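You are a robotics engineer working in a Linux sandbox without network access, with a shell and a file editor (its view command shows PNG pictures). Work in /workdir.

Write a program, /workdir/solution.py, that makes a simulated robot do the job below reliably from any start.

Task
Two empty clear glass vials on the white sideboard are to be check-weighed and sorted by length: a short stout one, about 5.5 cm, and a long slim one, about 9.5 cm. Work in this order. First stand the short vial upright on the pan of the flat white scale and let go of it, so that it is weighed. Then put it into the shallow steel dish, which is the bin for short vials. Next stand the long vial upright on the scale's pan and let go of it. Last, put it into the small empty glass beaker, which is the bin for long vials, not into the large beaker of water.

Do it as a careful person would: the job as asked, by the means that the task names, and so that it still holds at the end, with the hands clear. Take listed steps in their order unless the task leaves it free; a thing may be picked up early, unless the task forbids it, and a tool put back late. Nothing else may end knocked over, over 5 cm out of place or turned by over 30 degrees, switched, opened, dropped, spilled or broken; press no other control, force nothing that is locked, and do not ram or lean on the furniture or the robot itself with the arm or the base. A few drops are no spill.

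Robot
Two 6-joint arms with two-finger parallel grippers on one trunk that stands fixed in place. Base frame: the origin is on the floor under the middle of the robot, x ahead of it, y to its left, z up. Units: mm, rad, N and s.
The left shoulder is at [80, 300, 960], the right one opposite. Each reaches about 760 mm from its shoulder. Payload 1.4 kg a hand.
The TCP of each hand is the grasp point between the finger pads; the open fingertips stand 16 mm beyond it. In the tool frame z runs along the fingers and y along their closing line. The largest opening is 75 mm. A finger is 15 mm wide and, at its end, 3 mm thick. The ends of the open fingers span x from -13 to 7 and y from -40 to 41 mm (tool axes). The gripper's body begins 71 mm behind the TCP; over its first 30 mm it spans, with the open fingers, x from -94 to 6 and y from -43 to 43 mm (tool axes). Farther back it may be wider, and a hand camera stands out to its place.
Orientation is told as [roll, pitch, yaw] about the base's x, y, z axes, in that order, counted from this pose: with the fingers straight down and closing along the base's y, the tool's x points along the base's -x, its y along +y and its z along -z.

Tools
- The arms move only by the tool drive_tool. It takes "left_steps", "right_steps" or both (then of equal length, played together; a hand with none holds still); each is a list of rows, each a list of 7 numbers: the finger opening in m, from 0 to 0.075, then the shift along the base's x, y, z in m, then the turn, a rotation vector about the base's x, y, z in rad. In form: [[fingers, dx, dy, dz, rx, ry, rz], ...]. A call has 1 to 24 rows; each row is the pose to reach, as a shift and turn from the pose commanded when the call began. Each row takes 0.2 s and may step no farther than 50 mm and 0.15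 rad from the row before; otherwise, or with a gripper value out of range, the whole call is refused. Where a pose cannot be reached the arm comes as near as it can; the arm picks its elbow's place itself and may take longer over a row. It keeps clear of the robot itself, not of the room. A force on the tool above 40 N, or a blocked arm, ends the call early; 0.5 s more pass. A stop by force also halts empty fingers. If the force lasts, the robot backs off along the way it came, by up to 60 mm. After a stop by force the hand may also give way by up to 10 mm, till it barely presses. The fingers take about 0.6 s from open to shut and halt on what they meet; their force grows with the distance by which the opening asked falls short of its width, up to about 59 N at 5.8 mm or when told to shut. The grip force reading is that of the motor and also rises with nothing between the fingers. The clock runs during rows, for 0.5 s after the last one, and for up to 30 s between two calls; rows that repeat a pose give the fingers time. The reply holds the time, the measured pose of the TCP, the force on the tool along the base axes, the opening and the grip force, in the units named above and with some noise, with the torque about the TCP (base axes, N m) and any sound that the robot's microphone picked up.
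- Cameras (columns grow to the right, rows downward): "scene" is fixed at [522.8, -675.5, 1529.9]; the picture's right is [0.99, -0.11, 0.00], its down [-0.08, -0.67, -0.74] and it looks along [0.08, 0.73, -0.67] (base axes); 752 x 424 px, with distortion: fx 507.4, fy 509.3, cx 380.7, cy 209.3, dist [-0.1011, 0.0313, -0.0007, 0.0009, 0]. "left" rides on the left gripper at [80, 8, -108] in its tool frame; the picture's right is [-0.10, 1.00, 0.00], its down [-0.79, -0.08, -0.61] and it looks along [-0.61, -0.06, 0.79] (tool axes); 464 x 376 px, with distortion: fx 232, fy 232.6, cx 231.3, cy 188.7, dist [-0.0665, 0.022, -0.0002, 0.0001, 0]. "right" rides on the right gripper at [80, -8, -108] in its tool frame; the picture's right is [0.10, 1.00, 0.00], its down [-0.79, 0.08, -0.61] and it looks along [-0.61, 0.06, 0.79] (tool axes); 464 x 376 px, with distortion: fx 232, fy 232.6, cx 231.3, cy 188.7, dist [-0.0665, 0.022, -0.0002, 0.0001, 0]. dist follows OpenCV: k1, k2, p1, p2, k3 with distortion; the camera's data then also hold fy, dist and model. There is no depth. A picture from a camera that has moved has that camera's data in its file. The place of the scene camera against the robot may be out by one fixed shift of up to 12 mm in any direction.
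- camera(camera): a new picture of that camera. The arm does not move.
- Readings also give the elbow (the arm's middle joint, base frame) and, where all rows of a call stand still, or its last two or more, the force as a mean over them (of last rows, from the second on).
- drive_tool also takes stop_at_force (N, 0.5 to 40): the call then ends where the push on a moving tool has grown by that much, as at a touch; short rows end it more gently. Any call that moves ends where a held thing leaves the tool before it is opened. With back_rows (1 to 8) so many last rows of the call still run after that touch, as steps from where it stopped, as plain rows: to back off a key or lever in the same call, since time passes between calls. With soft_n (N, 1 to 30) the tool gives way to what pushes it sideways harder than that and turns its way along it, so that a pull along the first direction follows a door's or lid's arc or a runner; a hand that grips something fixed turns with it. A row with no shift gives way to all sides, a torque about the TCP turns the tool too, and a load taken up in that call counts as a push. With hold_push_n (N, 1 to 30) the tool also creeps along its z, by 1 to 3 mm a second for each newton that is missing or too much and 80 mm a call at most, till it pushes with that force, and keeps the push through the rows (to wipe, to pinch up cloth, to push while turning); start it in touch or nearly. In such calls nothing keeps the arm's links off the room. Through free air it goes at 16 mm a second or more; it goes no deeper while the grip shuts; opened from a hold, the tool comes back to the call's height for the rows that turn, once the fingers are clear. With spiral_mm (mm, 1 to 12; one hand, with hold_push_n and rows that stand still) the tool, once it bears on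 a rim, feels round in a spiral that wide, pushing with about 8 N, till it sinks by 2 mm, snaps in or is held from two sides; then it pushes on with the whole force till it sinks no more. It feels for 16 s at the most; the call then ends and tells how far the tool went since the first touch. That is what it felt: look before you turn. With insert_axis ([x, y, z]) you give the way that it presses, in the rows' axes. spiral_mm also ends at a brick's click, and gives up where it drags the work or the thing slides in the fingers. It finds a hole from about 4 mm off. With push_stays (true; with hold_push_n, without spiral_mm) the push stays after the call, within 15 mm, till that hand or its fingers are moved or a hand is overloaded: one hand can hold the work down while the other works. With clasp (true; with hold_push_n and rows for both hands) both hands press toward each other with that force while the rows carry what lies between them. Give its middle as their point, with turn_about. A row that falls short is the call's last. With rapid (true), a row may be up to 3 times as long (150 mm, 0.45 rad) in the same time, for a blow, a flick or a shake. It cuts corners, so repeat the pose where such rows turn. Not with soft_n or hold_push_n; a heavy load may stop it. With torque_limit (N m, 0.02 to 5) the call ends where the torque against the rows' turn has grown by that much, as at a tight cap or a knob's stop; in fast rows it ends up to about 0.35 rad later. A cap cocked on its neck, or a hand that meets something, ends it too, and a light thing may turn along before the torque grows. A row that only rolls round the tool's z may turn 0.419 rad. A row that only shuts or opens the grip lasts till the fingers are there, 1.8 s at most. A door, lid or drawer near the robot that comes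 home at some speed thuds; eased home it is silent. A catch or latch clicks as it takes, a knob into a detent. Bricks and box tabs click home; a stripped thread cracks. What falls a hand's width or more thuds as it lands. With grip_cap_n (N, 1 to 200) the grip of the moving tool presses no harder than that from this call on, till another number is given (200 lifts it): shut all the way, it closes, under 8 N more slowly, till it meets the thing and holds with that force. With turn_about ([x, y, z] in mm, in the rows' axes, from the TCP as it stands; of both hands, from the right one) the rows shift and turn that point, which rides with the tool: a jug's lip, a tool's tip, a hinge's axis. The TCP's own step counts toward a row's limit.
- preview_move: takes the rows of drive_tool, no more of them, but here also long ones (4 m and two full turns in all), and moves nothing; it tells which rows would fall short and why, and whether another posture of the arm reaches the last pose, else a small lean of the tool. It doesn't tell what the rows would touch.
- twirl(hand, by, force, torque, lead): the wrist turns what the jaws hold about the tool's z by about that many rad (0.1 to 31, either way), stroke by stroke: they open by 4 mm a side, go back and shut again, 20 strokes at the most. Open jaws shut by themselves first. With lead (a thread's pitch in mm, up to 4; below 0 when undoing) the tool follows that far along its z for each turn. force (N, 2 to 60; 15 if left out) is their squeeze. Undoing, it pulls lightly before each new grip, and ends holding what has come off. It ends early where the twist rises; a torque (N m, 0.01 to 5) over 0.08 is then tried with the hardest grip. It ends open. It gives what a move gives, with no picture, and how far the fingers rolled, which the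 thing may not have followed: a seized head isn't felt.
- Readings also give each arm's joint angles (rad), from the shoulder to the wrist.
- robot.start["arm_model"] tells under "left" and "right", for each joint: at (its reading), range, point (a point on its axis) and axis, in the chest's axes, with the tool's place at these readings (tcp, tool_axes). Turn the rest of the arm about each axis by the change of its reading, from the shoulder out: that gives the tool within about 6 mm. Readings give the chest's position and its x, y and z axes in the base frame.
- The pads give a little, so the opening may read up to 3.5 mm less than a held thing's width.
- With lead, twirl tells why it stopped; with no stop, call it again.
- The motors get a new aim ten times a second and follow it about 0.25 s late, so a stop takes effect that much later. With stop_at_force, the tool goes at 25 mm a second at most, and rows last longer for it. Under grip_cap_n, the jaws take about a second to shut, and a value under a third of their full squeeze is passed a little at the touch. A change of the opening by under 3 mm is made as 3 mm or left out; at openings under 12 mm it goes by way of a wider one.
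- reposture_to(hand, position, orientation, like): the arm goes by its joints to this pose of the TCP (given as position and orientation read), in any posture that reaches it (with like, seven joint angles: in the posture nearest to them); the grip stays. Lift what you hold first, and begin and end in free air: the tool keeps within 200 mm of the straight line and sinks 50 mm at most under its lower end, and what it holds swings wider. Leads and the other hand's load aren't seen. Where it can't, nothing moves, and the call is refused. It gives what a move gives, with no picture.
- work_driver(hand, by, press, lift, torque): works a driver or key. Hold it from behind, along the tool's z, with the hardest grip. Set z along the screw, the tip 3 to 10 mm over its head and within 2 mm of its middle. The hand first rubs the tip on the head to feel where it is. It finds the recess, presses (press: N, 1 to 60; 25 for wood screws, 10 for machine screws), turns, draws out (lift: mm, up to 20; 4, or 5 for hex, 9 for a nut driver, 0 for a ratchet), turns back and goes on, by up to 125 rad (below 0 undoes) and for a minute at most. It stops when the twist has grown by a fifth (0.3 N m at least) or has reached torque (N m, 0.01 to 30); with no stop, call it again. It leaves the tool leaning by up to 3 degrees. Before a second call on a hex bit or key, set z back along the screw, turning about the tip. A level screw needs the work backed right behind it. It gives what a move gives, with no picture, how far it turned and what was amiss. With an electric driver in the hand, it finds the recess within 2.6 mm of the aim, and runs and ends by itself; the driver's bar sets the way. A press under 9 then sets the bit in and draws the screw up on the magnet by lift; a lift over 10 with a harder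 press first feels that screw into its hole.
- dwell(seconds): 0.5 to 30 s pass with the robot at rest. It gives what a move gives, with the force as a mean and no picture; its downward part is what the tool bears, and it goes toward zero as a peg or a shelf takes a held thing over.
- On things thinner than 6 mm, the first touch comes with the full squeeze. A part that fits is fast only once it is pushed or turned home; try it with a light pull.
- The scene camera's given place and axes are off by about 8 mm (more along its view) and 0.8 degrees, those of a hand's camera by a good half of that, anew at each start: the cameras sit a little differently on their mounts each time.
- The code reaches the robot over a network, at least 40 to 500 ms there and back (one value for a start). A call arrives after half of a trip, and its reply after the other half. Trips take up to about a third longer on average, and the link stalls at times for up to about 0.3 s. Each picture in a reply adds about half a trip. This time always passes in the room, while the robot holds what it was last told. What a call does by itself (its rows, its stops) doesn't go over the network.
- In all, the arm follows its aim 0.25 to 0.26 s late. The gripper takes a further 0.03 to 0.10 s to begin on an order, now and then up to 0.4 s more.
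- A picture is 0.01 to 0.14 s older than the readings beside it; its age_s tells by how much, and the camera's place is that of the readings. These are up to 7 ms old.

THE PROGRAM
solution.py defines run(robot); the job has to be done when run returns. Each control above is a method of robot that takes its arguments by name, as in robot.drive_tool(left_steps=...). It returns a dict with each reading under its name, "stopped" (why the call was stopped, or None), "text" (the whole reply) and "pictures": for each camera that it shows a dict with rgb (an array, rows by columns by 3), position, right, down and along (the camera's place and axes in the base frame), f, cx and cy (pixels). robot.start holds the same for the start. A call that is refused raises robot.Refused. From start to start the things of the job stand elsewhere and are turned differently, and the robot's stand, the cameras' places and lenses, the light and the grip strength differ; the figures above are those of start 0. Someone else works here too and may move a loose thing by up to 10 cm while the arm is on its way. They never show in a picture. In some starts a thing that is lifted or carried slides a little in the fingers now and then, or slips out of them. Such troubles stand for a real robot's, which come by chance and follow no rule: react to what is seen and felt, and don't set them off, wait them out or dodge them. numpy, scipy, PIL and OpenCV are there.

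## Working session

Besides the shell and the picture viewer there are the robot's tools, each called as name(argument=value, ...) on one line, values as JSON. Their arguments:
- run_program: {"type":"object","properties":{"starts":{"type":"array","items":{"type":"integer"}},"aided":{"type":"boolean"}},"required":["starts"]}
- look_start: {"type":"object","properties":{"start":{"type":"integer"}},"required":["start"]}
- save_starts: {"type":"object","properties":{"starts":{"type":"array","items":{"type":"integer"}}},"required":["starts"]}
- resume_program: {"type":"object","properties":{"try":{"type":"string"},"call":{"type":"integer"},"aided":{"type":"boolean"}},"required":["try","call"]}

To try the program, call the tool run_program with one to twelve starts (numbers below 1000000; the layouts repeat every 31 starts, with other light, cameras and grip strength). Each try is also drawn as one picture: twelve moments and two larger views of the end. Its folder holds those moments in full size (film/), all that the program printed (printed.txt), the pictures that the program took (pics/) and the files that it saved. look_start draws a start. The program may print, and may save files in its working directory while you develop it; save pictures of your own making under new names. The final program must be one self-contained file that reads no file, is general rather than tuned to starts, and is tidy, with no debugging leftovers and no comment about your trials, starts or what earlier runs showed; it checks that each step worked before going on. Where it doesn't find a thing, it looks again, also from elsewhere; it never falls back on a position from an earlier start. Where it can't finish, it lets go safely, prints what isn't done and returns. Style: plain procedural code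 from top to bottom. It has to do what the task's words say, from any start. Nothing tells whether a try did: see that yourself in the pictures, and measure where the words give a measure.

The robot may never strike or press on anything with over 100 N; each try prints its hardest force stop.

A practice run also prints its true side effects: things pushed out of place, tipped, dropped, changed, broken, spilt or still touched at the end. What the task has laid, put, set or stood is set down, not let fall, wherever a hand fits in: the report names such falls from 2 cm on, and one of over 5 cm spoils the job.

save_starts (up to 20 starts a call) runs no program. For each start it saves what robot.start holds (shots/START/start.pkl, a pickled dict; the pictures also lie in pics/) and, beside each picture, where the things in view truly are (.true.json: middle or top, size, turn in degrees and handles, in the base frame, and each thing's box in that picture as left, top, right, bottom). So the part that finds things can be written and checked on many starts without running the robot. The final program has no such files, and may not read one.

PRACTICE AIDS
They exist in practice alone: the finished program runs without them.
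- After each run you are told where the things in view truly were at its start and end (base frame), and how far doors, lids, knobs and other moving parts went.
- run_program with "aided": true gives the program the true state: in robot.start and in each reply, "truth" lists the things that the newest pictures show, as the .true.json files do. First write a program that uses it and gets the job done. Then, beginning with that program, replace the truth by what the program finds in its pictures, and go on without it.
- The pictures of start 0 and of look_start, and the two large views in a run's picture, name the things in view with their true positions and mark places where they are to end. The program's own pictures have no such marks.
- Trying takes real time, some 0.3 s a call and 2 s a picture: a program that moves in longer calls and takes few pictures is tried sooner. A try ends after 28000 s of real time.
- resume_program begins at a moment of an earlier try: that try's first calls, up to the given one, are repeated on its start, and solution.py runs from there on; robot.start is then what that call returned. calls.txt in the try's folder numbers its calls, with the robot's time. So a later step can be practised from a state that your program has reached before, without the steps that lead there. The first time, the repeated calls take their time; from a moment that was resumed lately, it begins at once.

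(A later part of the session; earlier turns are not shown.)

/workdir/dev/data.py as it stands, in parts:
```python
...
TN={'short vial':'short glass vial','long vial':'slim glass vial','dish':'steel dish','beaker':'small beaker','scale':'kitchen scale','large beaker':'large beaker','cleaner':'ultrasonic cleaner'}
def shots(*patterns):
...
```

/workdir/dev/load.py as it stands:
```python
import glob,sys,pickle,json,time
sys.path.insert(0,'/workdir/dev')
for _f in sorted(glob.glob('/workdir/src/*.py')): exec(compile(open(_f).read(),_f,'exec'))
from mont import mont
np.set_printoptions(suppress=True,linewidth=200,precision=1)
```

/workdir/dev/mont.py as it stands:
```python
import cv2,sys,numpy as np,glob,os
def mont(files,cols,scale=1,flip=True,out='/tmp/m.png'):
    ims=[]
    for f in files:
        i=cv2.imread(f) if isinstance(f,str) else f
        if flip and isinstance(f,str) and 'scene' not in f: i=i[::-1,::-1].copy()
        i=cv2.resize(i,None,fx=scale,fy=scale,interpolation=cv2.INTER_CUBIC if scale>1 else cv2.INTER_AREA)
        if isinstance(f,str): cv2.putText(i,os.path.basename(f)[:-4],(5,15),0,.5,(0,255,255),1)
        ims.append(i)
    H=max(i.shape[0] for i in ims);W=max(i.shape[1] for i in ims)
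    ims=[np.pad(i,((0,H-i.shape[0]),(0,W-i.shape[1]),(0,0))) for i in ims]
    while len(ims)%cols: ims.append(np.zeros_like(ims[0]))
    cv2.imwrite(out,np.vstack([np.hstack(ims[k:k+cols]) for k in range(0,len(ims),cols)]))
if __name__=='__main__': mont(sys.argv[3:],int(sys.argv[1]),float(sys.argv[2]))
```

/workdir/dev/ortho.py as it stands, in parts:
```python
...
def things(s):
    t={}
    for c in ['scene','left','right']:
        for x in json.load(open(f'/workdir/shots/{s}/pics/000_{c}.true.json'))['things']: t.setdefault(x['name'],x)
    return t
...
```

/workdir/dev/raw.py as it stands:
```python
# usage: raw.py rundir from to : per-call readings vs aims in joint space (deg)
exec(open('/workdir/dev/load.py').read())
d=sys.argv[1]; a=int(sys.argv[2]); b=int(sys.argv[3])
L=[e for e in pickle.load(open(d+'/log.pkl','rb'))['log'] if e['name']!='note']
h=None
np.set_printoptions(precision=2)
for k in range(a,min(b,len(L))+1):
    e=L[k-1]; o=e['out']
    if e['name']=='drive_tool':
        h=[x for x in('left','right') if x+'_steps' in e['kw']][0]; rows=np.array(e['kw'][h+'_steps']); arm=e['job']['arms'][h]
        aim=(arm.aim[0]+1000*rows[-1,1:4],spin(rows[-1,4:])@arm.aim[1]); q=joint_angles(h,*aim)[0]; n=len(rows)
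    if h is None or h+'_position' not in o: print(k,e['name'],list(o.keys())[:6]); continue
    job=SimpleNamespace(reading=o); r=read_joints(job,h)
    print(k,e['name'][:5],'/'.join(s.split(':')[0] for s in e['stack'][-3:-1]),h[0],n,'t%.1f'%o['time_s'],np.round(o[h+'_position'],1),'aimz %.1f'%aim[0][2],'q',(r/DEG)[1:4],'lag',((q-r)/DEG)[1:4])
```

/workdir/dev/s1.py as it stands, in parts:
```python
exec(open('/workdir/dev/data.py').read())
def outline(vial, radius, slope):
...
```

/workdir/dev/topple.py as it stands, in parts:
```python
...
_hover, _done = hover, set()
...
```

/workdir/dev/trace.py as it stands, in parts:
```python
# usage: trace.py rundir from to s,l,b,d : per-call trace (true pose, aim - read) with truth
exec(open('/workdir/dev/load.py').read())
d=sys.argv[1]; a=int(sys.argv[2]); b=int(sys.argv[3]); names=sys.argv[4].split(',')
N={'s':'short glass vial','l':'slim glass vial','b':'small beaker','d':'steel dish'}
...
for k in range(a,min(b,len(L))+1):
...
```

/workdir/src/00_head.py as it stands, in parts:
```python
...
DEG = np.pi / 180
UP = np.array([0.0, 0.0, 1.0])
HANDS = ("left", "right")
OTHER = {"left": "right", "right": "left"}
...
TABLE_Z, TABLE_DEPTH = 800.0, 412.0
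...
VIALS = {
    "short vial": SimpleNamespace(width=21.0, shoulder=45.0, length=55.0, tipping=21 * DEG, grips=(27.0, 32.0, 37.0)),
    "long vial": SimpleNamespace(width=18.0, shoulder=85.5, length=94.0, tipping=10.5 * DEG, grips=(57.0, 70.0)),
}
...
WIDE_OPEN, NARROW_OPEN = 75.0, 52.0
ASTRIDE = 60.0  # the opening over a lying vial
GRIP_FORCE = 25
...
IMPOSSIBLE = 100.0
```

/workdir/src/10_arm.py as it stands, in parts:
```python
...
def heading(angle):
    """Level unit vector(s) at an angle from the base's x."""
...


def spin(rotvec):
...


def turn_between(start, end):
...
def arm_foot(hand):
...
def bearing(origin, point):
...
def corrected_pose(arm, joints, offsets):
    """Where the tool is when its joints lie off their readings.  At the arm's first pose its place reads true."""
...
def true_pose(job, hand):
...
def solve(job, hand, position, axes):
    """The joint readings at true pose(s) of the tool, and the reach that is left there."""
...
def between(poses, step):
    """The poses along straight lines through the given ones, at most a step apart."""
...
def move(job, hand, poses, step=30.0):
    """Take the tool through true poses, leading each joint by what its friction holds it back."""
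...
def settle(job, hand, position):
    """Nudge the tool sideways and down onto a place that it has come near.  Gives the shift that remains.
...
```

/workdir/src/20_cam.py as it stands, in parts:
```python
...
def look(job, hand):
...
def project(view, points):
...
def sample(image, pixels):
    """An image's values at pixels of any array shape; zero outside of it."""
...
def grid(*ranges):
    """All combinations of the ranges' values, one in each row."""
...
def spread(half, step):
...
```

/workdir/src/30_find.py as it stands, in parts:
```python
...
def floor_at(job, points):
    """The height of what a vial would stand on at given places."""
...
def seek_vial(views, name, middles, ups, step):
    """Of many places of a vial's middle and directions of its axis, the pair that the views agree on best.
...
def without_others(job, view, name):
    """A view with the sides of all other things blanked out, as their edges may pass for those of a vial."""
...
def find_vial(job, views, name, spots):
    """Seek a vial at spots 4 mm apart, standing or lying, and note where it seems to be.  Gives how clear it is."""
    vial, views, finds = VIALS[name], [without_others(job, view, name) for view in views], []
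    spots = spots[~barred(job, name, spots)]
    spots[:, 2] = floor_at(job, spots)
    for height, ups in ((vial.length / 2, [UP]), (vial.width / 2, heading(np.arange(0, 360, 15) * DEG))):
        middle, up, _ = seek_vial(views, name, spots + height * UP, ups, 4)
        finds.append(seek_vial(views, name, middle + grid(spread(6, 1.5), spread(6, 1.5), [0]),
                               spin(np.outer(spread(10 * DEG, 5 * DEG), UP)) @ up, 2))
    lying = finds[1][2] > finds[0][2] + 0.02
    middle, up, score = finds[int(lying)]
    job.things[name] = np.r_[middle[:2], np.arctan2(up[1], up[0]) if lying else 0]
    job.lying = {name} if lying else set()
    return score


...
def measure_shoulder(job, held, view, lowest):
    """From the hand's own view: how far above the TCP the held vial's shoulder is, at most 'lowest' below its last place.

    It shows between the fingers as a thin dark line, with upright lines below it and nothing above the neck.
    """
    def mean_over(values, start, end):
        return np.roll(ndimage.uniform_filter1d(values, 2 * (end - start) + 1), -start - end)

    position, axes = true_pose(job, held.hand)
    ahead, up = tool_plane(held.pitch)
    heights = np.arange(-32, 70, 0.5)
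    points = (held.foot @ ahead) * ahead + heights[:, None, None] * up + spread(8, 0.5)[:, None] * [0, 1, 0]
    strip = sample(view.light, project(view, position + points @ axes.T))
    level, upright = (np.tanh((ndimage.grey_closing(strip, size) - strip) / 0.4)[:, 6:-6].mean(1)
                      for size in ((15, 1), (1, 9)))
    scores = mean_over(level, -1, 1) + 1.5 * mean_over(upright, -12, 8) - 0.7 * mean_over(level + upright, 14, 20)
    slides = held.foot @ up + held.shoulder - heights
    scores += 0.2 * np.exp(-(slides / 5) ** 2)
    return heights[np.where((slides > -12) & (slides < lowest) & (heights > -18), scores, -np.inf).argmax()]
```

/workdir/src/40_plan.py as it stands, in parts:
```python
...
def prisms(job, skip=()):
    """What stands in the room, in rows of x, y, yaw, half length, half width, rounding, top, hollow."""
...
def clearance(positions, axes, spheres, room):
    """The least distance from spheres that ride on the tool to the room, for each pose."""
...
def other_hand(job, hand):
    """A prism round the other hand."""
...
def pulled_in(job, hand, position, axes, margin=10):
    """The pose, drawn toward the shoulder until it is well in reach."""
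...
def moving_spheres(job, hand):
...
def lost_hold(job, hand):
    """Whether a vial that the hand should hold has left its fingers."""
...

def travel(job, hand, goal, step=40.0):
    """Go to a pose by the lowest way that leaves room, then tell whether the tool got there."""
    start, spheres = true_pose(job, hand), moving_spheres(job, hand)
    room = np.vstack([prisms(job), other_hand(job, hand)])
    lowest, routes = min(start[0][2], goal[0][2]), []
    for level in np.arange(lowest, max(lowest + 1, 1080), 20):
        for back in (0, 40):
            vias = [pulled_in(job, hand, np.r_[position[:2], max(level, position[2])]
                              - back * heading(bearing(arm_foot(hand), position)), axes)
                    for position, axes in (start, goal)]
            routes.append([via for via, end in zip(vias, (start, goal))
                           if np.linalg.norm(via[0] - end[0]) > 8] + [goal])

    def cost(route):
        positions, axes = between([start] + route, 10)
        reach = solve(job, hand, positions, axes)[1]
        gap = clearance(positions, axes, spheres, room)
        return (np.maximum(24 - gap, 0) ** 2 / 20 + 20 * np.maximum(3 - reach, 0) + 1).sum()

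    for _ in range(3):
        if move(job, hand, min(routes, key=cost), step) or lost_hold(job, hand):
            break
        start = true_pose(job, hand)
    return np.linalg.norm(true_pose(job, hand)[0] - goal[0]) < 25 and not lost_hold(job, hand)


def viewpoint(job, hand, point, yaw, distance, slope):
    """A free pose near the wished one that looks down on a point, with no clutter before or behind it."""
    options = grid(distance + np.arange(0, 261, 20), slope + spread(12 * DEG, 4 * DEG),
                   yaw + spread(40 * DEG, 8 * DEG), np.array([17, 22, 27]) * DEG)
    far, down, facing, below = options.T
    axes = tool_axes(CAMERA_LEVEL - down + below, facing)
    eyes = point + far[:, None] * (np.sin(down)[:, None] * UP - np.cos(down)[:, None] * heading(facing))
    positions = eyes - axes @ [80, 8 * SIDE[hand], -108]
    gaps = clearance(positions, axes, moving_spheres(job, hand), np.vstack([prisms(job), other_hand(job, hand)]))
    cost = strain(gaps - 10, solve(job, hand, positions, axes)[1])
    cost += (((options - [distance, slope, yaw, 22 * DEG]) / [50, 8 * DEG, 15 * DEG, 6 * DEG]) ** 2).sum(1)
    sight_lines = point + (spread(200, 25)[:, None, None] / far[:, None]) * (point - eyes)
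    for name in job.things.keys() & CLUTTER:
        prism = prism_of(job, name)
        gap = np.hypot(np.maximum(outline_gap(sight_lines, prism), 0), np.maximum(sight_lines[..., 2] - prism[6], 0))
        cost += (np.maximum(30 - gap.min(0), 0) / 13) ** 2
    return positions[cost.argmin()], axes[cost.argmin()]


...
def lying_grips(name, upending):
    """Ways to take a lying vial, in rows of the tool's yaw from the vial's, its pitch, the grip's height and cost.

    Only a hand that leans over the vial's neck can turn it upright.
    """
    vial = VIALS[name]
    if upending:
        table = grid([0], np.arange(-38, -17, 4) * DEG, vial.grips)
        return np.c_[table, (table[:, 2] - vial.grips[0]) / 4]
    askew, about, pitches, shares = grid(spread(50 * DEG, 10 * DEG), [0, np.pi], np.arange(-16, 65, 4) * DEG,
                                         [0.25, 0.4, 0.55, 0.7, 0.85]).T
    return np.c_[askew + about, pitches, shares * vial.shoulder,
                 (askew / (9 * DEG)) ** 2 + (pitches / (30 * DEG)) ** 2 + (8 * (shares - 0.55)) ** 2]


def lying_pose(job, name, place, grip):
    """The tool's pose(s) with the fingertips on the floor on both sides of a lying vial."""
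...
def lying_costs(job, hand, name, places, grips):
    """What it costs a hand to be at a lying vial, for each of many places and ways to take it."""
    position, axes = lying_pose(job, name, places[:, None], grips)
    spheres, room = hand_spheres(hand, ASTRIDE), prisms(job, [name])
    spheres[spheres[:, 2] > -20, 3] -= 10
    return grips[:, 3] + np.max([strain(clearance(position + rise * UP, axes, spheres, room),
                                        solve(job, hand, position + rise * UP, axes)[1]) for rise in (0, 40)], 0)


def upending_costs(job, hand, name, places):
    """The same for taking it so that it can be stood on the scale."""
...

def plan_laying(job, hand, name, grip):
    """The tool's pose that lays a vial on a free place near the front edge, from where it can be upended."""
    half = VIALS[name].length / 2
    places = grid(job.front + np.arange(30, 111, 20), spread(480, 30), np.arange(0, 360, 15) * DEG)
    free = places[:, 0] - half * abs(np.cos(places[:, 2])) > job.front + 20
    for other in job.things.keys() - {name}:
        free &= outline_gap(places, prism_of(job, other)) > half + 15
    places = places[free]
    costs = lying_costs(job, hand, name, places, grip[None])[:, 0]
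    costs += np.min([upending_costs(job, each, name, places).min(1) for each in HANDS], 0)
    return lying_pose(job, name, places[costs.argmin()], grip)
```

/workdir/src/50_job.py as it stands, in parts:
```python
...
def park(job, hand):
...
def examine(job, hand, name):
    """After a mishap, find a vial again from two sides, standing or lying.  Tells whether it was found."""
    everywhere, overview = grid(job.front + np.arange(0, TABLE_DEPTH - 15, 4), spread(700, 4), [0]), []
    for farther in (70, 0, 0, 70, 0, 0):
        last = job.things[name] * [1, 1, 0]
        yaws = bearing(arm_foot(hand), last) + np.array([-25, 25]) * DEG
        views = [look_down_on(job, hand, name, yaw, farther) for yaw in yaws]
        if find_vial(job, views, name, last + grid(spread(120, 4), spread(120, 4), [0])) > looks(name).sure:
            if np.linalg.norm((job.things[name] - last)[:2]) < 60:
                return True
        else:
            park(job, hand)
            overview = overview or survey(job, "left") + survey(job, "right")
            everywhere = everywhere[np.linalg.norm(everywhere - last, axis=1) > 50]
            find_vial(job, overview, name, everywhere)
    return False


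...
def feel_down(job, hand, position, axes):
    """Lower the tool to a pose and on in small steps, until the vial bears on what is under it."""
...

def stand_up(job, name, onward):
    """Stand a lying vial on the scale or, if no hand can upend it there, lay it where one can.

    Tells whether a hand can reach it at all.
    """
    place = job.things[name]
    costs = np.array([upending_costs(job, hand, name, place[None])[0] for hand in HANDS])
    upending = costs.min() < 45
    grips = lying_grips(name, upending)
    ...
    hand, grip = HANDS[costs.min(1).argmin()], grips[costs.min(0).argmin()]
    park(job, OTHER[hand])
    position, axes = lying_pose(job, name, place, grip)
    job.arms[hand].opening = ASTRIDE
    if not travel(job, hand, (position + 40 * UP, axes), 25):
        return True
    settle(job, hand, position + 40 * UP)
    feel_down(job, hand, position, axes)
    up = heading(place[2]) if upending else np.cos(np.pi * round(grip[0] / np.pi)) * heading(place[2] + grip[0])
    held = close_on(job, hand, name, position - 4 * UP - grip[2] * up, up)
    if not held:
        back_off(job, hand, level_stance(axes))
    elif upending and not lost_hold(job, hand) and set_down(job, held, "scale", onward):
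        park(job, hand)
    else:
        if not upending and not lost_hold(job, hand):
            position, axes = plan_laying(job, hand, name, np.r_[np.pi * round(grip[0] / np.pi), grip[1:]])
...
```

```bash
cd /workdir && python3 - <<'E'
p='src/30_find.py'; s=open(p).read()
s=s.replace('''    scores = mean_over(level, -1, 1) + 1.5 * mean_over(upright, -12, 8) - 0.7 * mean_over(level + upright, 14, 20)
''','''    body, above = mean_over(upright, -12, 8), mean_over(level + upright, 14, 20)
    scores = mean_over(level, -1, 1) * np.tanh(body / 0.1) + 1.5 * body - 0.7 * above
''')
open(p,'w').write(s)
p='src/40_plan.py'; s=open(p).read()
a=s.index('def travel('); b=s.index('def viewpoint(')
s=s[:a]+'''def routes_between(job, hand, start, goal):
    """Lists of poses that lead to a goal at several heights, in straight lines or by even turns of the joints."""
    arm, lowest, routes = job.arms[hand], min(start[0][2], goal[0][2]), []
    for level in np.arange(lowest, max(lowest + 1, 1080), 20):
        for back in (0, 40):
            vias = [pulled_in(job, hand, np.r_[position[:2], max(level, position[2])]
                              - back * heading(bearing(arm_foot(hand), position)), axes)
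                    for position, axes in (start, goal)]
            rise, fall = ([via] * int(np.linalg.norm(via[0] - end[0]) > 8) for via, end in zip(vias, (start, goal)))
            routes.append(rise + fall + [goal])
            if np.linalg.norm(turn_between(start[1], goal[1])) > 70 * DEG:
                turns = np.linspace(*(solve(job, hand, *via)[0] for via in vias), 10)[1:-1]
                routes.append(rise + [corrected_pose(arm, joints, arm.offsets) for joints in turns] + fall + [goal])
    return routes


def travel(job, hand, goal, step=40.0):
    """Go to a pose by the shortest way that leaves room, then tell whether the tool got there."""
    spheres, room = moving_spheres(job, hand), np.vstack([prisms(job), other_hand(job, hand)])

    def cost(route):
        positions, axes = between([true_pose(job, hand)] + route, 10)
        reach = solve(job, hand, positions, axes)[1]
        gap = clearance(positions, axes, spheres, room)
        return (np.maximum(24 - gap, 0) ** 2 / 20 + 20 * np.maximum(3 - reach, 0) + 1).sum()

    for _ in range(3):
        route = min(routes_between(job, hand, true_pose(job, hand), goal), key=cost)
        if move(job, hand, route, step) or lost_hold(job, hand):
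            break
    return np.linalg.norm(true_pose(job, hand)[0] - goal[0]) < 25 and not lost_hold(job, hand)


'''+s[b:]
open(p,'w').write(s)
E
python3 dev/trace.py runs/014_start51 72 78 s | cut -c1-130; python3 dev/raw.py runs/014_start51 225 232 | cut -c1-200; python3 - <<'E'
import pickle
L=[e for e in pickle.load(open('/workdir/runs/014_start51/log.pkl','rb'))['log'] if e['name']!='note']
for k in (72,74,75,76,226,227,228,229,230,297):
    o=L[k-1]['out']; print(k,o.get('left_joint angles') if k<100 else o.get('right_joint angles'))
print(L[227]['out']['text'][:700])
E
```

```text
72 travel/move l n12 t154 [426.1 277.7 974.2] lag [ 1.4 -0.6 -0.2] pit33 yaw28 w3.0 s[503, 335, 811] f800 t90 
73 camera {'camera': 'left'}
74 travel/move l n20 t160 [507.2 332.6 853.2] lag [ 0.2  1.4 -2.4] pit38 yaw95 w59.8 s[533, 420, 811] f800 t90 
75 feel_down/move l n7 t162 [511.8 335.2 843.2] lag [ -6.3  -1.9 -29.3] pit37 yaw95 w59.8 s[533, 420, 811] f800 t90 
76 feel_down/nudge l n3 t163 [512.1 334.7 843. ] lag [ -6.6  -1.4 -32.1] pit37 yaw95 w59.8 s[533, 420, 811] f800 t90 
77 feel_down/nudge l n3 t164 [512.2 335.8 842.5] lag [ -6.7  -2.5 -34.6] pit37 yaw95 w59.8 s[533, 420, 811] f800 t90 
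78 feel_down/nudge l n3 t165 [514.  336.9 841. ] lag [ -8.6  -3.6 -36.1] pit37 yaw95 w59.8 s[533, 420, 811] f800 t90 
225 drive feel_down/nudge r 3 t445.5 [ 510.3 -411.5  816.2] aimz 804.4 q [56.86 62.17 71.54] lag [ 1.21  0.52 -0.69]
226 drive back_off/set_fingers r 2 t446.7 [ 511.3 -411.7  816.2] aimz 804.4 q [56.75 62.41 71.05] lag [ 1.32  0.28 -0.19]
227 drive back_off/move r 12 t449.6 [ 496.3 -460.8  853.9] aimz 854.4 q [59.7  48.49 87.34] lag [ 1.67 -3.24  2.7 ]
228 drive travel/move r 24 t453.5 [ 388.6 -415.7  853. ] aimz 883.3 q [31.63 98.46 66.86] lag [-25.15  27.29 -47.12]
229 drive travel/move r 24 t454.3 [ 380.4 -411.5  855.6] aimz 917.5 q [ 28.66 102.26  64.93] lag [  3.7  -19.47 -38.14]
230 drive travel/move r 24 t455.1 [ 370.6 -407.6  855.6] aimz 920.5 q [ 26.87 105.12  64.29] lag [  9.08 -28.8  -34.59]
231 camera ['stopped', 'text', 'taken', 'truth', 'pictures']
232 drive travel/move r 24 t456.5 [ 356.7 -402.1  860.1] aimz 897.0 q [ 21.97 110.79  61.63] lag [ -5.66   1.04 -45.72]
72 [0.15, 0.031, 0.0, 1.861, 0.745, 1.899, 0.559]
74 [-0.372, 0.972, 0.0, 1.145, 1.215, 0.946, 1.203]
75 [-0.374, 0.981, 0.0, 1.162, 1.155, 0.946, 1.204]
76 [-0.374, 0.981, 0.0, 1.162, 1.154, 0.946, 1.204]
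226 [-0.426, 0.991, 0.0, 1.087, 1.243, 0.806, -1.871]
227 [-0.532, 1.038, 0.0, 0.852, 1.52, 0.827, -2.004]
228 [-0.574, 0.55, 0.0, 1.721, 1.166, 0.841, -2.051]
229 [-0.578, 0.499, 0.0, 1.787, 1.133, 0.843, -2.053]
230 [-0.583, 0.466, 0.0, 1.836, 1.119, 0.843, -2.054]
297 [-0.253, -0.223, 0.0, 2.04, 0.944, 1.25, -0.056]
time_s: 453.5
left_position: [391.3, 360.0, 1025.0]
left_orientation: [0.003, -0.442, 0.162]
left_contact_force: [1.6, -0.2, -1.5]
left_ft_torque: [0.03, -0.02, 0.02]
left_grip_width: 3.8
left_finger_force: 0.1
left_joint angles: [-0.178, 0.016, 0.0, 1.648, 1.037, 1.569, -0.014]
left_elbow: [84.1, 303.9, 1224.0]
right_position: [388.6, -415.7, 853.0]
right_orientation: [-0.052, -0.775, 1.384]
right_contact_force: [2.8, -1.9, 0.1]
right_ft_torque: [0.04, 0.03, -0.04]
right_grip_width: 2.8
right_finger_force: 0.1
right_joint angles: [-0.574, 0.55, 0.0, 1.721, 1.166, 0.841, -2.051]
right_elbow: [192.9, -385.9, 1185.0]
right hand out of reach, approached as far as the arm can: row 9 (row 9: join
```

```bash
cd /workdir && cat > /tmp/h.py <<'E'
exec(open('/workdir/dev/data.py').read())
from mont import mont
import os
if not os.path.exists('/tmp/ly.pkl') or len(sys.argv)>1:
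  prev=None; D=[]
  for s in shots('013_start*','014_start*',*sys.argv[1:]):
    n=[x for x in s.notes if x['fn']=='find_vial']
    if n and 'examine' in s.fns and 'survey' not in s.fns and not(s.run=='014_51' and s.k>225):
        name=[a for a in n[0]['args'] if isinstance(a,str) and 'vial' in a][0]
        if abs(s.T[TN[name]]['tilt']-90)<10:
            views=[without_others(s.job,v,name) for v in (prev.view(),s.view())]
            t=s.true(name)*[1,1,0]; t[2]=floor_at(s.job,t)+VIALS[name].width/2
            m,up,sc=seek_vial(views,name,t+grid(spread(16,4),spread(16,4),[0]),heading(np.arange(0,360,15)*DEG),4)
            if sc>0.1:
                for v in views: v.picture={**v.picture}; v.warmth=0; v.edges=0
                D.append(dict(id='%s:%d'%(s.run,s.k),name=name,views=views,m=m,up=up,t=t))
    prev=s
  pickle.dump(D,open('/tmp/ly.pkl','wb'))
D=pickle.load(open('/tmp/ly.pkl','rb')); ims=[]
for d in D:
    name=d['name']; R=[]
    for way in (1,-1):
        up=d['up']; shifts=grid(spread(12,1.5),spread(4.5,1.5),[0])@spin(np.arctan2(up[1],up[0])*UP).T
        R.append(seek_vial(d['views'],name,d['m']+shifts,spin(np.outer(spread(10*DEG,5*DEG),UP))@(way*up),2))
    R.sort(key=lambda r:-r[2]); m,up,sc=R[0]
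    d['best']=R[0]; d['margin']=R[0][2]-R[1][2]
    im=[]
    for v in d['views']:
        P=m+grid(spread(24,.7),spread(62,.7))@[np.cross(UP,up),up]
        im.append(sample(v.light,project(v,P)).reshape(69,-1))
    im=np.vstack(im); im=cv2.cvtColor((255*np.exp(im-np.percentile(im,95))).clip(0,255).astype(np.uint8),cv2.COLOR_GRAY2BGR)
    cv2.putText(im,'%s %.2f %.2f'%(d['id'][2:],sc,d['margin']),(2,10),0,.38,(0,0,255),1); ims.append(im)
pickle.dump(D,open('/tmp/ly.pkl','wb'))
mont(ims,8,1.0)
E
python3 /tmp/h.py
```

```text
(no output)
```

View /tmp/m.png

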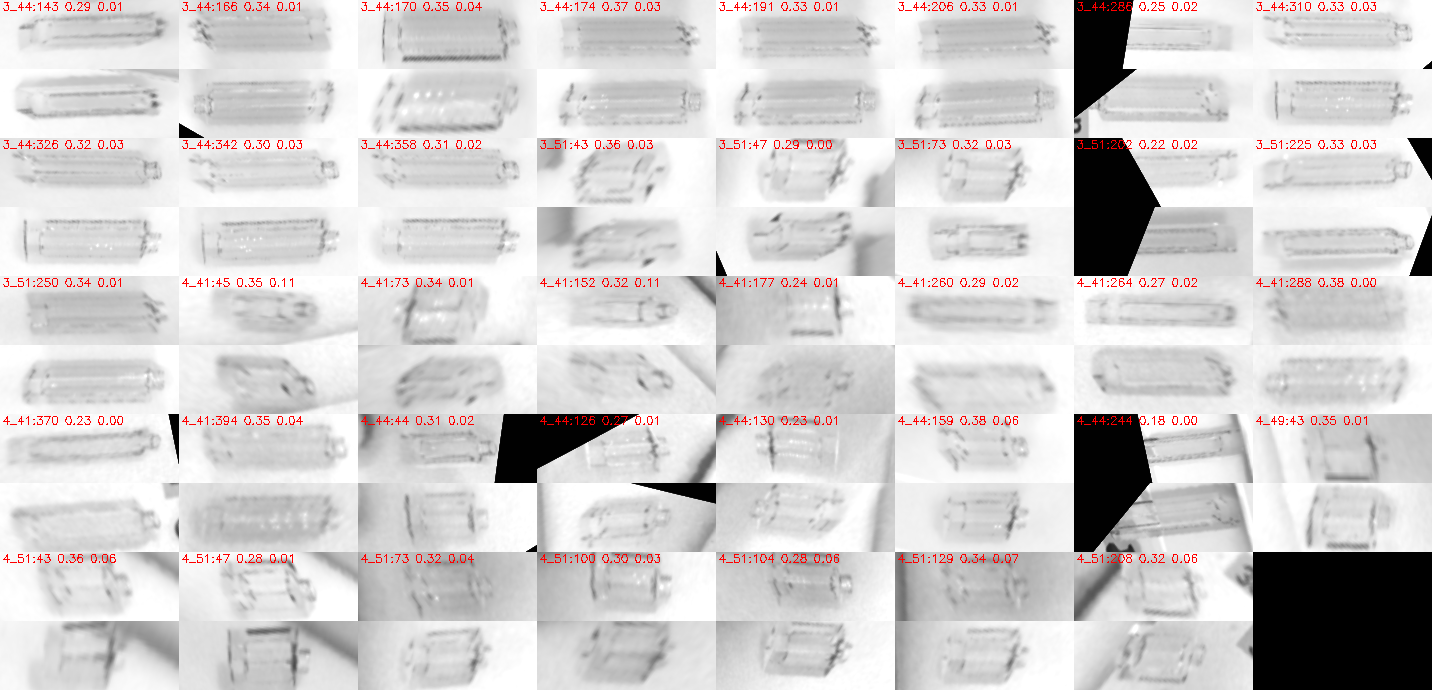

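```bash
cd /workdir && python3 - <<'E'
p='src/30_find.py'; s=open(p).read()
a=s.index('    for height, ups in ((vial.length / 2'); b=s.index('    lying = finds[1][2]')
s=s[:a]+'''    for height, ups, ways in ((vial.length / 2, [UP], [0]), (vial.width / 2, heading(np.arange(0, 360, 15) * DEG), [0, 180])):
        middle, up, _ = seek_vial(views, name, spots + height * UP, ups, 4)
        turns = grid(ways, spread(10, 5)).sum(1) * DEG
        finds.append(seek_vial(views, name, middle + grid(spread(9, 1.5), spread(9, 1.5), [0]), spin(np.outer(turns, UP)) @ up, 2))
'''+s[b:]
open(p,'w').write(s)
p='src/50_job.py'; s=open(p).read()
a=s.index('def stand_up('); b=s.index('    up = heading(place[2]) if upending')
s=s[:a]+'''def stand_up(job, name, onward, looks_left=2):
    """Stand a lying vial on the scale or, if no hand can upend it there, lay it where one can.

    Which end is its neck shows well only from right above.  Tells whether a hand can reach the vial at all.
    """
    place = job.things[name]
    hand, grip, upending = plan_lying(job, name)
    if hand is None:
        return False
    park(job, OTHER[hand])
    position, axes = lying_pose(job, name, place, grip)
    job.arms[hand].opening = ASTRIDE
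    if not travel(job, hand, (position + 60 * UP, axes), 25):
        return True
    if upending:
        find_vial(job, [look(job, hand)], name, place * [1, 1, 0] + grid(spread(12, 4), spread(12, 4), [0]))
        if name not in job.lying or np.cos(job.things[name][2] - place[2]) < 0.9:
            return name not in job.lying or not looks_left or stand_up(job, name, onward, looks_left - 1)
        place = job.things[name]
        position, axes = lying_pose(job, name, place, grip)
    move(job, hand, [(position + 35 * UP, axes)], 15)
    settle(job, hand, position + 35 * UP)
    feel_down(job, hand, position, axes)
'''+s[b:]
s=s.replace('''    everywhere, overview = grid(job.front + np.arange(0, TABLE_DEPTH - 15, 4), spread(700, 4), [0]), []
''','''    everywhere, overview = job.things[name] * [1, 1, 0] + grid(spread(200, 4), spread(200, 4), [0]), []
''')
s=s.replace("everywhere","around")
open(p,'w').write(s)
p='src/40_plan.py'; s=open(p).read()
s=s.replace('''def plan_laying(''','''def plan_lying(job, name):
    """The hand and the grip for a lying vial, and whether they can upend it.  The hand is None if neither reaches it."""
    places = job.things[name][None]
    costs = np.array([upending_costs(job, hand, name, places)[0] for hand in HANDS])
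    upending = costs.min() < 45
    grips = lying_grips(name, upending)
    if not upending:
        costs = np.array([lying_costs(job, hand, name, places, grips)[0] for hand in HANDS])
    return HANDS[costs.min(1).argmin()] if costs.min() < IMPOSSIBLE else None, grips[costs.min(0).argmin()], upending


def plan_laying(''')
s=s.replace("for rise in (0, 40)], 0)","for rise in (0, 60)], 0)")
s=s.replace("grid(spread(50 * DEG, 10 * DEG), [0, np.pi]","grid(spread(60 * DEG, 10 * DEG), [0, np.pi]")
s=s.replace("(askew / (9 * DEG)) ** 2 +","(askew / (10 * DEG)) ** 2 +")
open(p,'w').write(s)
p='src/00_head.py'; s=open(p).read()
s=s.replace("ASTRIDE = 60.0","ASTRIDE = 66.0")
open(p,'w').write(s)
E
cat dev/build.py; cat >> dev/topple.py <<'E'
_run0 = run
def run(robot):
    # practice only: one vial, toppled on its way to the scale, twice
    global transfer
    real = transfer; name = list(VIALS)[int(robot.start["left_position"][0] * 10 + robot.start["right_position"][1] * 10) % 2]
    def transfer(job, n, target):
        if (n, target) != (name, "scale"): return True
        ok = real(job, n, target); _done.clear(); _done.add(1)
        return ok and real(job, n, target)
    _run0(robot)
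E
python3 /tmp/l3.py | cut -c1-420
```

```text
import sys,glob
mode=sys.argv[1] if len(sys.argv)>1 else ''
s='\n\n'.join(open(f).read() for f in sorted(glob.glob('/workdir/src/*.py')))
if mode=='aid': s+='\n\n'+open('/workdir/dev/aid.py').read()
if mode=='topple': s+='\n\n'+open('/workdir/dev/topple.py').read()
if mode: s+='\n\n'+open('/workdir/dev/rec.py').read()
open('/workdir/solution.py','w').write(s); compile(s,'solution.py','exec')
    lay right [20. 48.] [ 499. -390.] 75 reach 52 up 5;    lay left [140.  48.] [499. 240.] -105 reach 75 up 6;
 012_start41 short vial upend/shift/none [1, 20, 0] 21s
    lay right [ 0. 44.] [ 499. -300.] -90 reach 42 up 4;    lay right [ 0. 32.] [ 499. -360.] 90 reach 40 up 4;
 012_start41 long vial upend/shift/none [1, 14, 0] 10s
    lay left [20. 56.] [551. 120.] -90 reach 45 up 2227;    lay right [-10.  56.] [551. 120.] 90 reach 11 up 12;    no [689.2  84.3] 184 1143;    no [677.5  78.4] 6 1185;
 012_start43 short vial upend/shift/none [0, 12, 2] 16s
    lay right [ 0. 36.] [ 551. -300.] -90 reach 33 up 6;    lay right [190.  36.] [ 551. -480.] -270 reach 41 up 5;    no [ 730.1 -290.3] 207 1491;
 012_start43 long vial upend/shift/none [0, 13, 1] 10s
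    no [739.    7.7] 138 2534;    lay right [-40.  56.] [551.  30.] 90 reach 30 up 13;    lay right [ 0. 52.] [551. 120.] 75 reach 20 up 36;    no [729.4  31.4] 53 2144;    no [716.5 -61.2] 324 565;    no [698.5 -18.1] 8 1207;
 012_start49 short vial upend/shift/none [0, 11, 4] 16s
    no [ 761.1 -288.4] 83 2658;    lay right [ 0. 44.] [551.  30.] 90 reach 7 up 8;    lay right [190.  52.] [ 571. -390.] -120 reach 45 up 4;    no [ 789.  -301.8] 10 1756;    no [ 774.5 -307.3] 258 3458;    no [ 738.4 -241.8] 167 198;
 012_start49 long vial upend/shift/none [0, 10, 4] 9s
    lay right [-10.  52.] [502.  60.] 75 reach 92 up 10;    lay left [ 0. 48.] [502. 360.] 90 reach 72 up 6;
 012_start51 short vial upend/shift/none [0, 14, 0] 15s
    lay right [-40.  40.] [ 502. -330.] 90 reach 36 up 4;    lay right [190.  48.] [ 522. -450.] -120 reach 52 up 4;    no [ 685.  -248.7] 303 968;
 012_start51 long vial upend/shift/none [2, 8, 1] 7s
```

```bash
cd /workdir && python3 dev/build.py topple
```

```text
(no output)
```

run_program(starts=[51,44,43,42], aided=true)

```text
start 51: the program ran to its end; ended at 833 s after 360 calls; force stops 0; side effects: none; picture: runs/015_start51/film.png
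truly, at the start (base frame, mm): short glass vial middle [558.0, 67.0, 827.0], turned -5.0 degrees; kitchen scale pan top [648.0, -70.0, 818.0], turned -90.0 degrees; return dish top [519.0, 211.0, 804.0], turned 178.0 degrees; slim glass vial middle [534.0, -319.0, 847.0], turned 155.0 degrees; small beaker middle [625.0, -282.0, 836.0], turned -132.0 degrees; steel dish middle [519.0, 211.0, 811.0], turned 178.0 degrees; kitchen scale tare button middle [544.0, -125.0, 819.0], slid to -0.0 (shut 0.0, open 2.0); cleaner lid middle [646.0, 400.0, 918.0], turned to -0.0 degrees (shut 0.0, open 105.0); ultrasonic cleaner middle [650.0, 400.0, 857.0], turned -90.0 degrees; citrus stock bottle middle [680.0, -390.0, 862.0], turned -90.0 degrees; stock bottle cap middle [680.0, -390.0, 918.0], turned -90.0 degrees; kitchen scale middle [630.0, -70.0, 809.0], turned -90.0 degrees; amber stock bottle middle [680.0, -490.0, 862.0], turned -90.0 degrees; stock bottle cap middle [680.0, -490.0, 918.0], turned -90.0 degrees; large beaker middle [600.0, 590.0, 862.0], turned -90.0 degrees; ultrasonic cleaner cord middle [830.0, 267.0, 824.0]
truly, at the end (base frame, mm): short glass vial middle [503.0, 321.0, 811.0], turned -92.0 degrees; kitchen scale pan top [648.0, -70.0, 818.0], turned -90.0 degrees; return dish top [519.0, 211.0, 804.0], turned 178.0 degrees; slim glass vial middle [534.0, -319.0, 847.0], turned 155.0 degrees; small beaker middle [625.0, -282.0, 836.0], turned -132.0 degrees; cleaner start button middle [582.0, 416.0, 839.0], slid to -0.0 (shut 0.0, open 2.0); cleaner lid middle [650.0, 406.0, 918.0], turned to -0.0 degrees (shut 0.0, open 105.0); steel dish middle [519.0, 211.0, 811.0], turned 178.0 degrees; stock bottle cap middle [680.0, -390.0, 918.0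], turned -90.0 degrees; ultrasonic cleaner middle [654.0, 405.0, 857.0], turned -99.0 degrees; stock bottle cap middle [680.0, -490.0, 918.0], turned -90.0 degrees; citrus stock bottle middle [680.0, -390.0, 862.0], turned -90.0 degrees; kitchen scale tare button middle [544.0, -125.0, 819.0], slid to -0.0 (shut 0.0, open 2.0); large beaker middle [600.0, 590.0, 862.0], turned -90.0 degrees; amber stock bottle middle [680.0, -490.0, 862.0], turned -90.0 degrees; kitchen scale middle [630.0, -70.0, 809.0], turned -90.0 degrees
truly, parts that move: kitchen scale tare button slides from 0 (shut) to 2 (open) mm: -0 at the start, -0 to -0 on the way, -0 at the end; cleaner lid turns from 0 (shut) to 105 (open) degrees: -0 at the start, -0 to -0 on the way, -0 at the end; top sideboard drawer slides from 0 (shut) to 308 (open) mm: 0 at the start, 0 to 0 on the way, 0 at the end; cleaner start button slides from 0 (shut) to 2 (open) mm: -0 at the start, -0 to -0 on the way, -0 at the end; middle sideboard drawer slides from 0 (shut) to 308 (open) mm: 0 at the start, 0 to 0 on the way, 0 at the end
Not done: short vial to the scale
Not done: short vial to the dish
Not done: long vial to the scale
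Not done: long vial to the beaker

start 44: the program ran to its end; ended at 902 s after 429 calls; force stops 0; side effects: vialml on the floor; picture: runs/015_start44/film.png
truly, at the start (base frame, mm): short glass vial middle [506.0, 47.0, 827.0], turned -119.0 degrees; kitchen scale pan top [648.0, -70.0, 818.0], turned -90.0 degrees; return dish top [608.0, 187.0, 804.0], turned -33.0 degrees; slim glass vial middle [497.0, -105.0, 847.0], turned 89.0 degrees; small beaker middle [616.0, -257.0, 836.0], turned -166.0 degrees; kitchen scale tare button middle [544.0, -125.0, 819.0], slid to -0.0 (shut 0.0, open 2.0); steel dish middle [608.0, 187.0, 811.0], turned -33.0 degrees; cleaner lid middle [646.0, 400.0, 918.0], turned to -0.0 degrees (shut 0.0, open 105.0); ultrasonic cleaner middle [650.0, 400.0, 857.0], turned -90.0 degrees; citrus stock bottle middle [680.0, -390.0, 862.0], turned -90.0 degrees; stock bottle cap middle [680.0, -390.0, 918.0], turned -90.0 degrees; kitchen scale middle [630.0, -70.0, 809.0], turned -90.0 degrees; amber stock bottle middle [680.0, -490.0, 862.0], turned -90.0 degrees; stock bottle cap middle [680.0, -490.0, 918.0], turned -90.0 degrees; large beaker middle [600.0, 590.0, 862.0], turned -90.0 degrees; ultrasonic cleaner cord middle [830.0, 267.0, 824.0]
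truly, at the end (base frame, mm): short glass vial middle [506.0, 47.0, 827.0], turned -119.0 degrees; kitchen scale pan top [682.0, -44.0, 818.0], turned -94.0 degrees; return dish top [608.0, 187.0, 804.0], turned -33.0 degrees; slim glass vial middle [264.0, -259.0, 9.0], turned 8.0 degrees; small beaker middle [616.0, -257.0, 836.0], turned -166.0 degrees; cleaner start button middle [577.0, 400.0, 839.0], slid to -0.0 (shut 0.0, open 2.0); cleaner lid middle [646.0, 400.0, 918.0], turned to -0.0 degrees (shut 0.0, open 105.0); stock bottle cap middle [680.0, -390.0, 918.0], turned -90.0 degrees; ultrasonic cleaner middle [650.0, 400.0, 857.0], turned -90.0 degrees; stock bottle cap middle [680.0, -490.0, 918.0], turned -90.0 degrees; citrus stock bottle middle [680.0, -390.0, 862.0], turned -90.0 degrees; steel dish middle [608.0, 187.0, 811.0], turned -33.0 degrees; amber stock bottle middle [680.0, -490.0, 862.0], turned -90.0 degrees; kitchen scale tare button middle [575.0, -92.0, 819.0], slid to -0.0 (shut 0.0, open 2.0)
truly, parts that move: kitchen scale tare button slides from 0 (shut) to 2 (open) mm: -0 at the start, -0 to -0 on the way, -0 at the end; cleaner lid turns from 0 (shut) to 105 (open) degrees: -0 at the start, -0 to -0 on the way, -0 at the end; top sideboard drawer slides from 0 (shut) to 308 (open) mm: 0 at the start, 0 to 0 on the way, 0 at the end; cleaner start button slides from 0 (shut) to 2 (open) mm: -0 at the start, -0 to -0 on the way, -0 at the end
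Not done: long vial to the scale
Not done: long vial to the beaker

start 43: the program ran to its end; ended at 574 s after 278 calls; force stops 0; side effects: none; picture: runs/015_start43/film.png
truly, at the start (base frame, mm): short glass vial middle [541.0, 47.0, 827.0], turned 88.0 degrees; kitchen scale pan top [698.0, -20.0, 818.0], turned -90.0 degrees; return dish top [670.0, 209.0, 804.0], turned -23.0 degrees; slim glass vial middle [547.0, -168.0, 847.0], turned 119.0 degrees; small beaker middle [657.0, -257.0, 836.0], turned -160.0 degrees; steel dish middle [670.0, 209.0, 811.0], turned -23.0 degrees; kitchen scale tare button middle [594.0, -75.0, 819.0], slid to -0.0 (shut 0.0, open 2.0); citrus stock bottle middle [730.0, -340.0, 862.0], turned -90.0 degrees; stock bottle cap middle [730.0, -340.0, 918.0], turned -90.0 degrees; cleaner lid middle [696.0, 450.0, 918.0], turned to -0.0 degrees (shut 0.0, open 105.0); ultrasonic cleaner middle [700.0, 450.0, 857.0], turned -90.0 degrees; amber stock bottle middle [730.0, -440.0, 862.0], turned -90.0 degrees; stock bottle cap middle [730.0, -440.0, 918.0], turned -90.0 degrees; kitchen scale middle [680.0, -20.0, 809.0], turned -90.0 degrees; large beaker middle [650.0, 640.0, 862.0], turned -90.0 degrees; top sideboard drawer middle [662.0, 50.0, 630.0], slid to 0.0 (shut 0.0, open 308.0)
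truly, at the end (base frame, mm): short glass vial middle [541.0, 47.0, 827.0], turned 88.0 degrees; kitchen scale pan top [698.0, -20.0, 818.0], turned -90.0 degrees; return dish top [670.0, 209.0, 804.0], turned -23.0 degrees; slim glass vial middle [692.0, -19.0, 865.0], turned -166.0 degrees; small beaker middle [657.0, -257.0, 836.0], turned -160.0 degrees; cleaner lid middle [696.0, 450.0, 918.0], turned to -0.0 degrees (shut 0.0, open 105.0); stock bottle cap middle [730.0, -340.0, 918.0], turned -90.0 degrees; ultrasonic cleaner middle [700.0, 450.0, 857.0], turned -90.0 degrees; stock bottle cap middle [730.0, -440.0, 918.0], turned -90.0 degrees; citrus stock bottle middle [730.0, -340.0, 862.0], turned -90.0 degrees; steel dish middle [670.0, 209.0, 811.0], turned -23.0 degrees; amber stock bottle middle [730.0, -440.0, 862.0], turned -90.0 degrees; kitchen scale tare button middle [594.0, -75.0, 819.0], slid to -0.0 (shut 0.0, open 2.0); large beaker middle [650.0, 640.0, 862.0], turned -90.0 degrees
truly, parts that move: kitchen scale tare button slides from 0 (shut) to 2 (open) mm: -0 at the start, -0 to -0 on the way, -0 at the end; cleaner lid turns from 0 (shut) to 105 (open) degrees: -0 at the start, -0 to -0 on the way, -0 at the end; top sideboard drawer slides from 0 (shut) to 308 (open) mm: 0 at the start, 0 to 0 on the way, 0 at the end; cleaner start button slides from 0 (shut) to 2 (open) mm: -0 at the start, -0 to -0 on the way, -0 at the end; right sideboard door turns from 0 (shut) to 108 (open) degrees: 0 at the start, 0 to 0 on the way, 0 at the end
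Done: both vials are weighed and sorted.

start 42: the program ran to its end; ended at 534 s after 274 calls; force stops 0; side effects: none; picture: runs/015_start42/film.png
truly, at the start (base frame, mm): short glass vial middle [480.0, 183.0, 827.0], turned 9.0 degrees; kitchen scale pan top [648.0, -20.0, 818.0], turned -90.0 degrees; return dish top [637.0, 145.0, 804.0], turned -176.0 degrees; slim glass vial middle [490.0, -127.0, 847.0], turned -160.0 degrees; small beaker middle [785.0, -292.0, 836.0], turned -55.0 degrees; kitchen scale tare button middle [544.0, -75.0, 819.0], slid to -0.0 (shut 0.0, open 2.0); citrus stock bottle middle [680.0, -340.0, 862.0], turned -90.0 degrees; stock bottle cap middle [680.0, -340.0, 918.0], turned -90.0 degrees; cleaner lid middle [646.0, 450.0, 918.0], turned to -0.0 degrees (shut 0.0, open 105.0); steel dish middle [637.0, 145.0, 811.0], turned -176.0 degrees; ultrasonic cleaner middle [650.0, 450.0, 857.0], turned -90.0 degrees; amber stock bottle middle [680.0, -440.0, 862.0], turned -90.0 degrees; stock bottle cap middle [680.0, -440.0, 918.0], turned -90.0 degrees; kitchen scale middle [630.0, -20.0, 809.0], turned -90.0 degrees; large beaker middle [600.0, 640.0, 862.0], turned -90.0 degrees; top sideboard drawer middle [612.0, 50.0, 630.0], slid to 0.0 (shut 0.0, open 308.0)
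truly, at the end (base frame, mm): short glass vial middle [480.0, 183.0, 827.0], turned 9.0 degrees; kitchen scale pan top [648.0, -20.0, 818.0], turned -90.0 degrees; return dish top [637.0, 145.0, 804.0], turned -176.0 degrees; slim glass vial middle [643.0, -20.0, 865.0], turned -154.0 degrees; small beaker middle [785.0, -292.0, 836.0], turned -55.0 degrees; cleaner lid middle [646.0, 450.0, 918.0], turned to -0.0 degrees (shut 0.0, open 105.0); stock bottle cap middle [680.0, -340.0, 918.0], turned -90.0 degrees; stock bottle cap middle [680.0, -440.0, 918.0], turned -90.0 degrees; ultrasonic cleaner middle [650.0, 450.0, 857.0], turned -90.0 degrees; citrus stock bottle middle [680.0, -340.0, 862.0], turned -90.0 degrees; amber stock bottle middle [680.0, -440.0, 862.0], turned -90.0 degrees; kitchen scale tare button middle [544.0, -75.0, 819.0], slid to -0.0 (shut 0.0, open 2.0); large beaker middle [600.0, 640.0, 862.0], turned -90.0 degrees; steel dish middle [637.0, 145.0, 811.0], turned -176.0 degrees
truly, parts that move: kitchen scale tare button slides from 0 (shut) to 2 (open) mm: -0 at the start, -0 to -0 on the way, -0 at the end; cleaner lid turns from 0 (shut) to 105 (open) degrees: -0 at the start, -0 to -0 on the way, -0 at the end; top sideboard drawer slides from 0 (shut) to 308 (open) mm: 0 at the start, 0 to 0 on the way, 0 at the end; cleaner start button slides from 0 (shut) to 2 (open) mm: -0 at the start, -0 to -0 on the way, -0 at the end
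Done: both vials are weighed and sorted.
```

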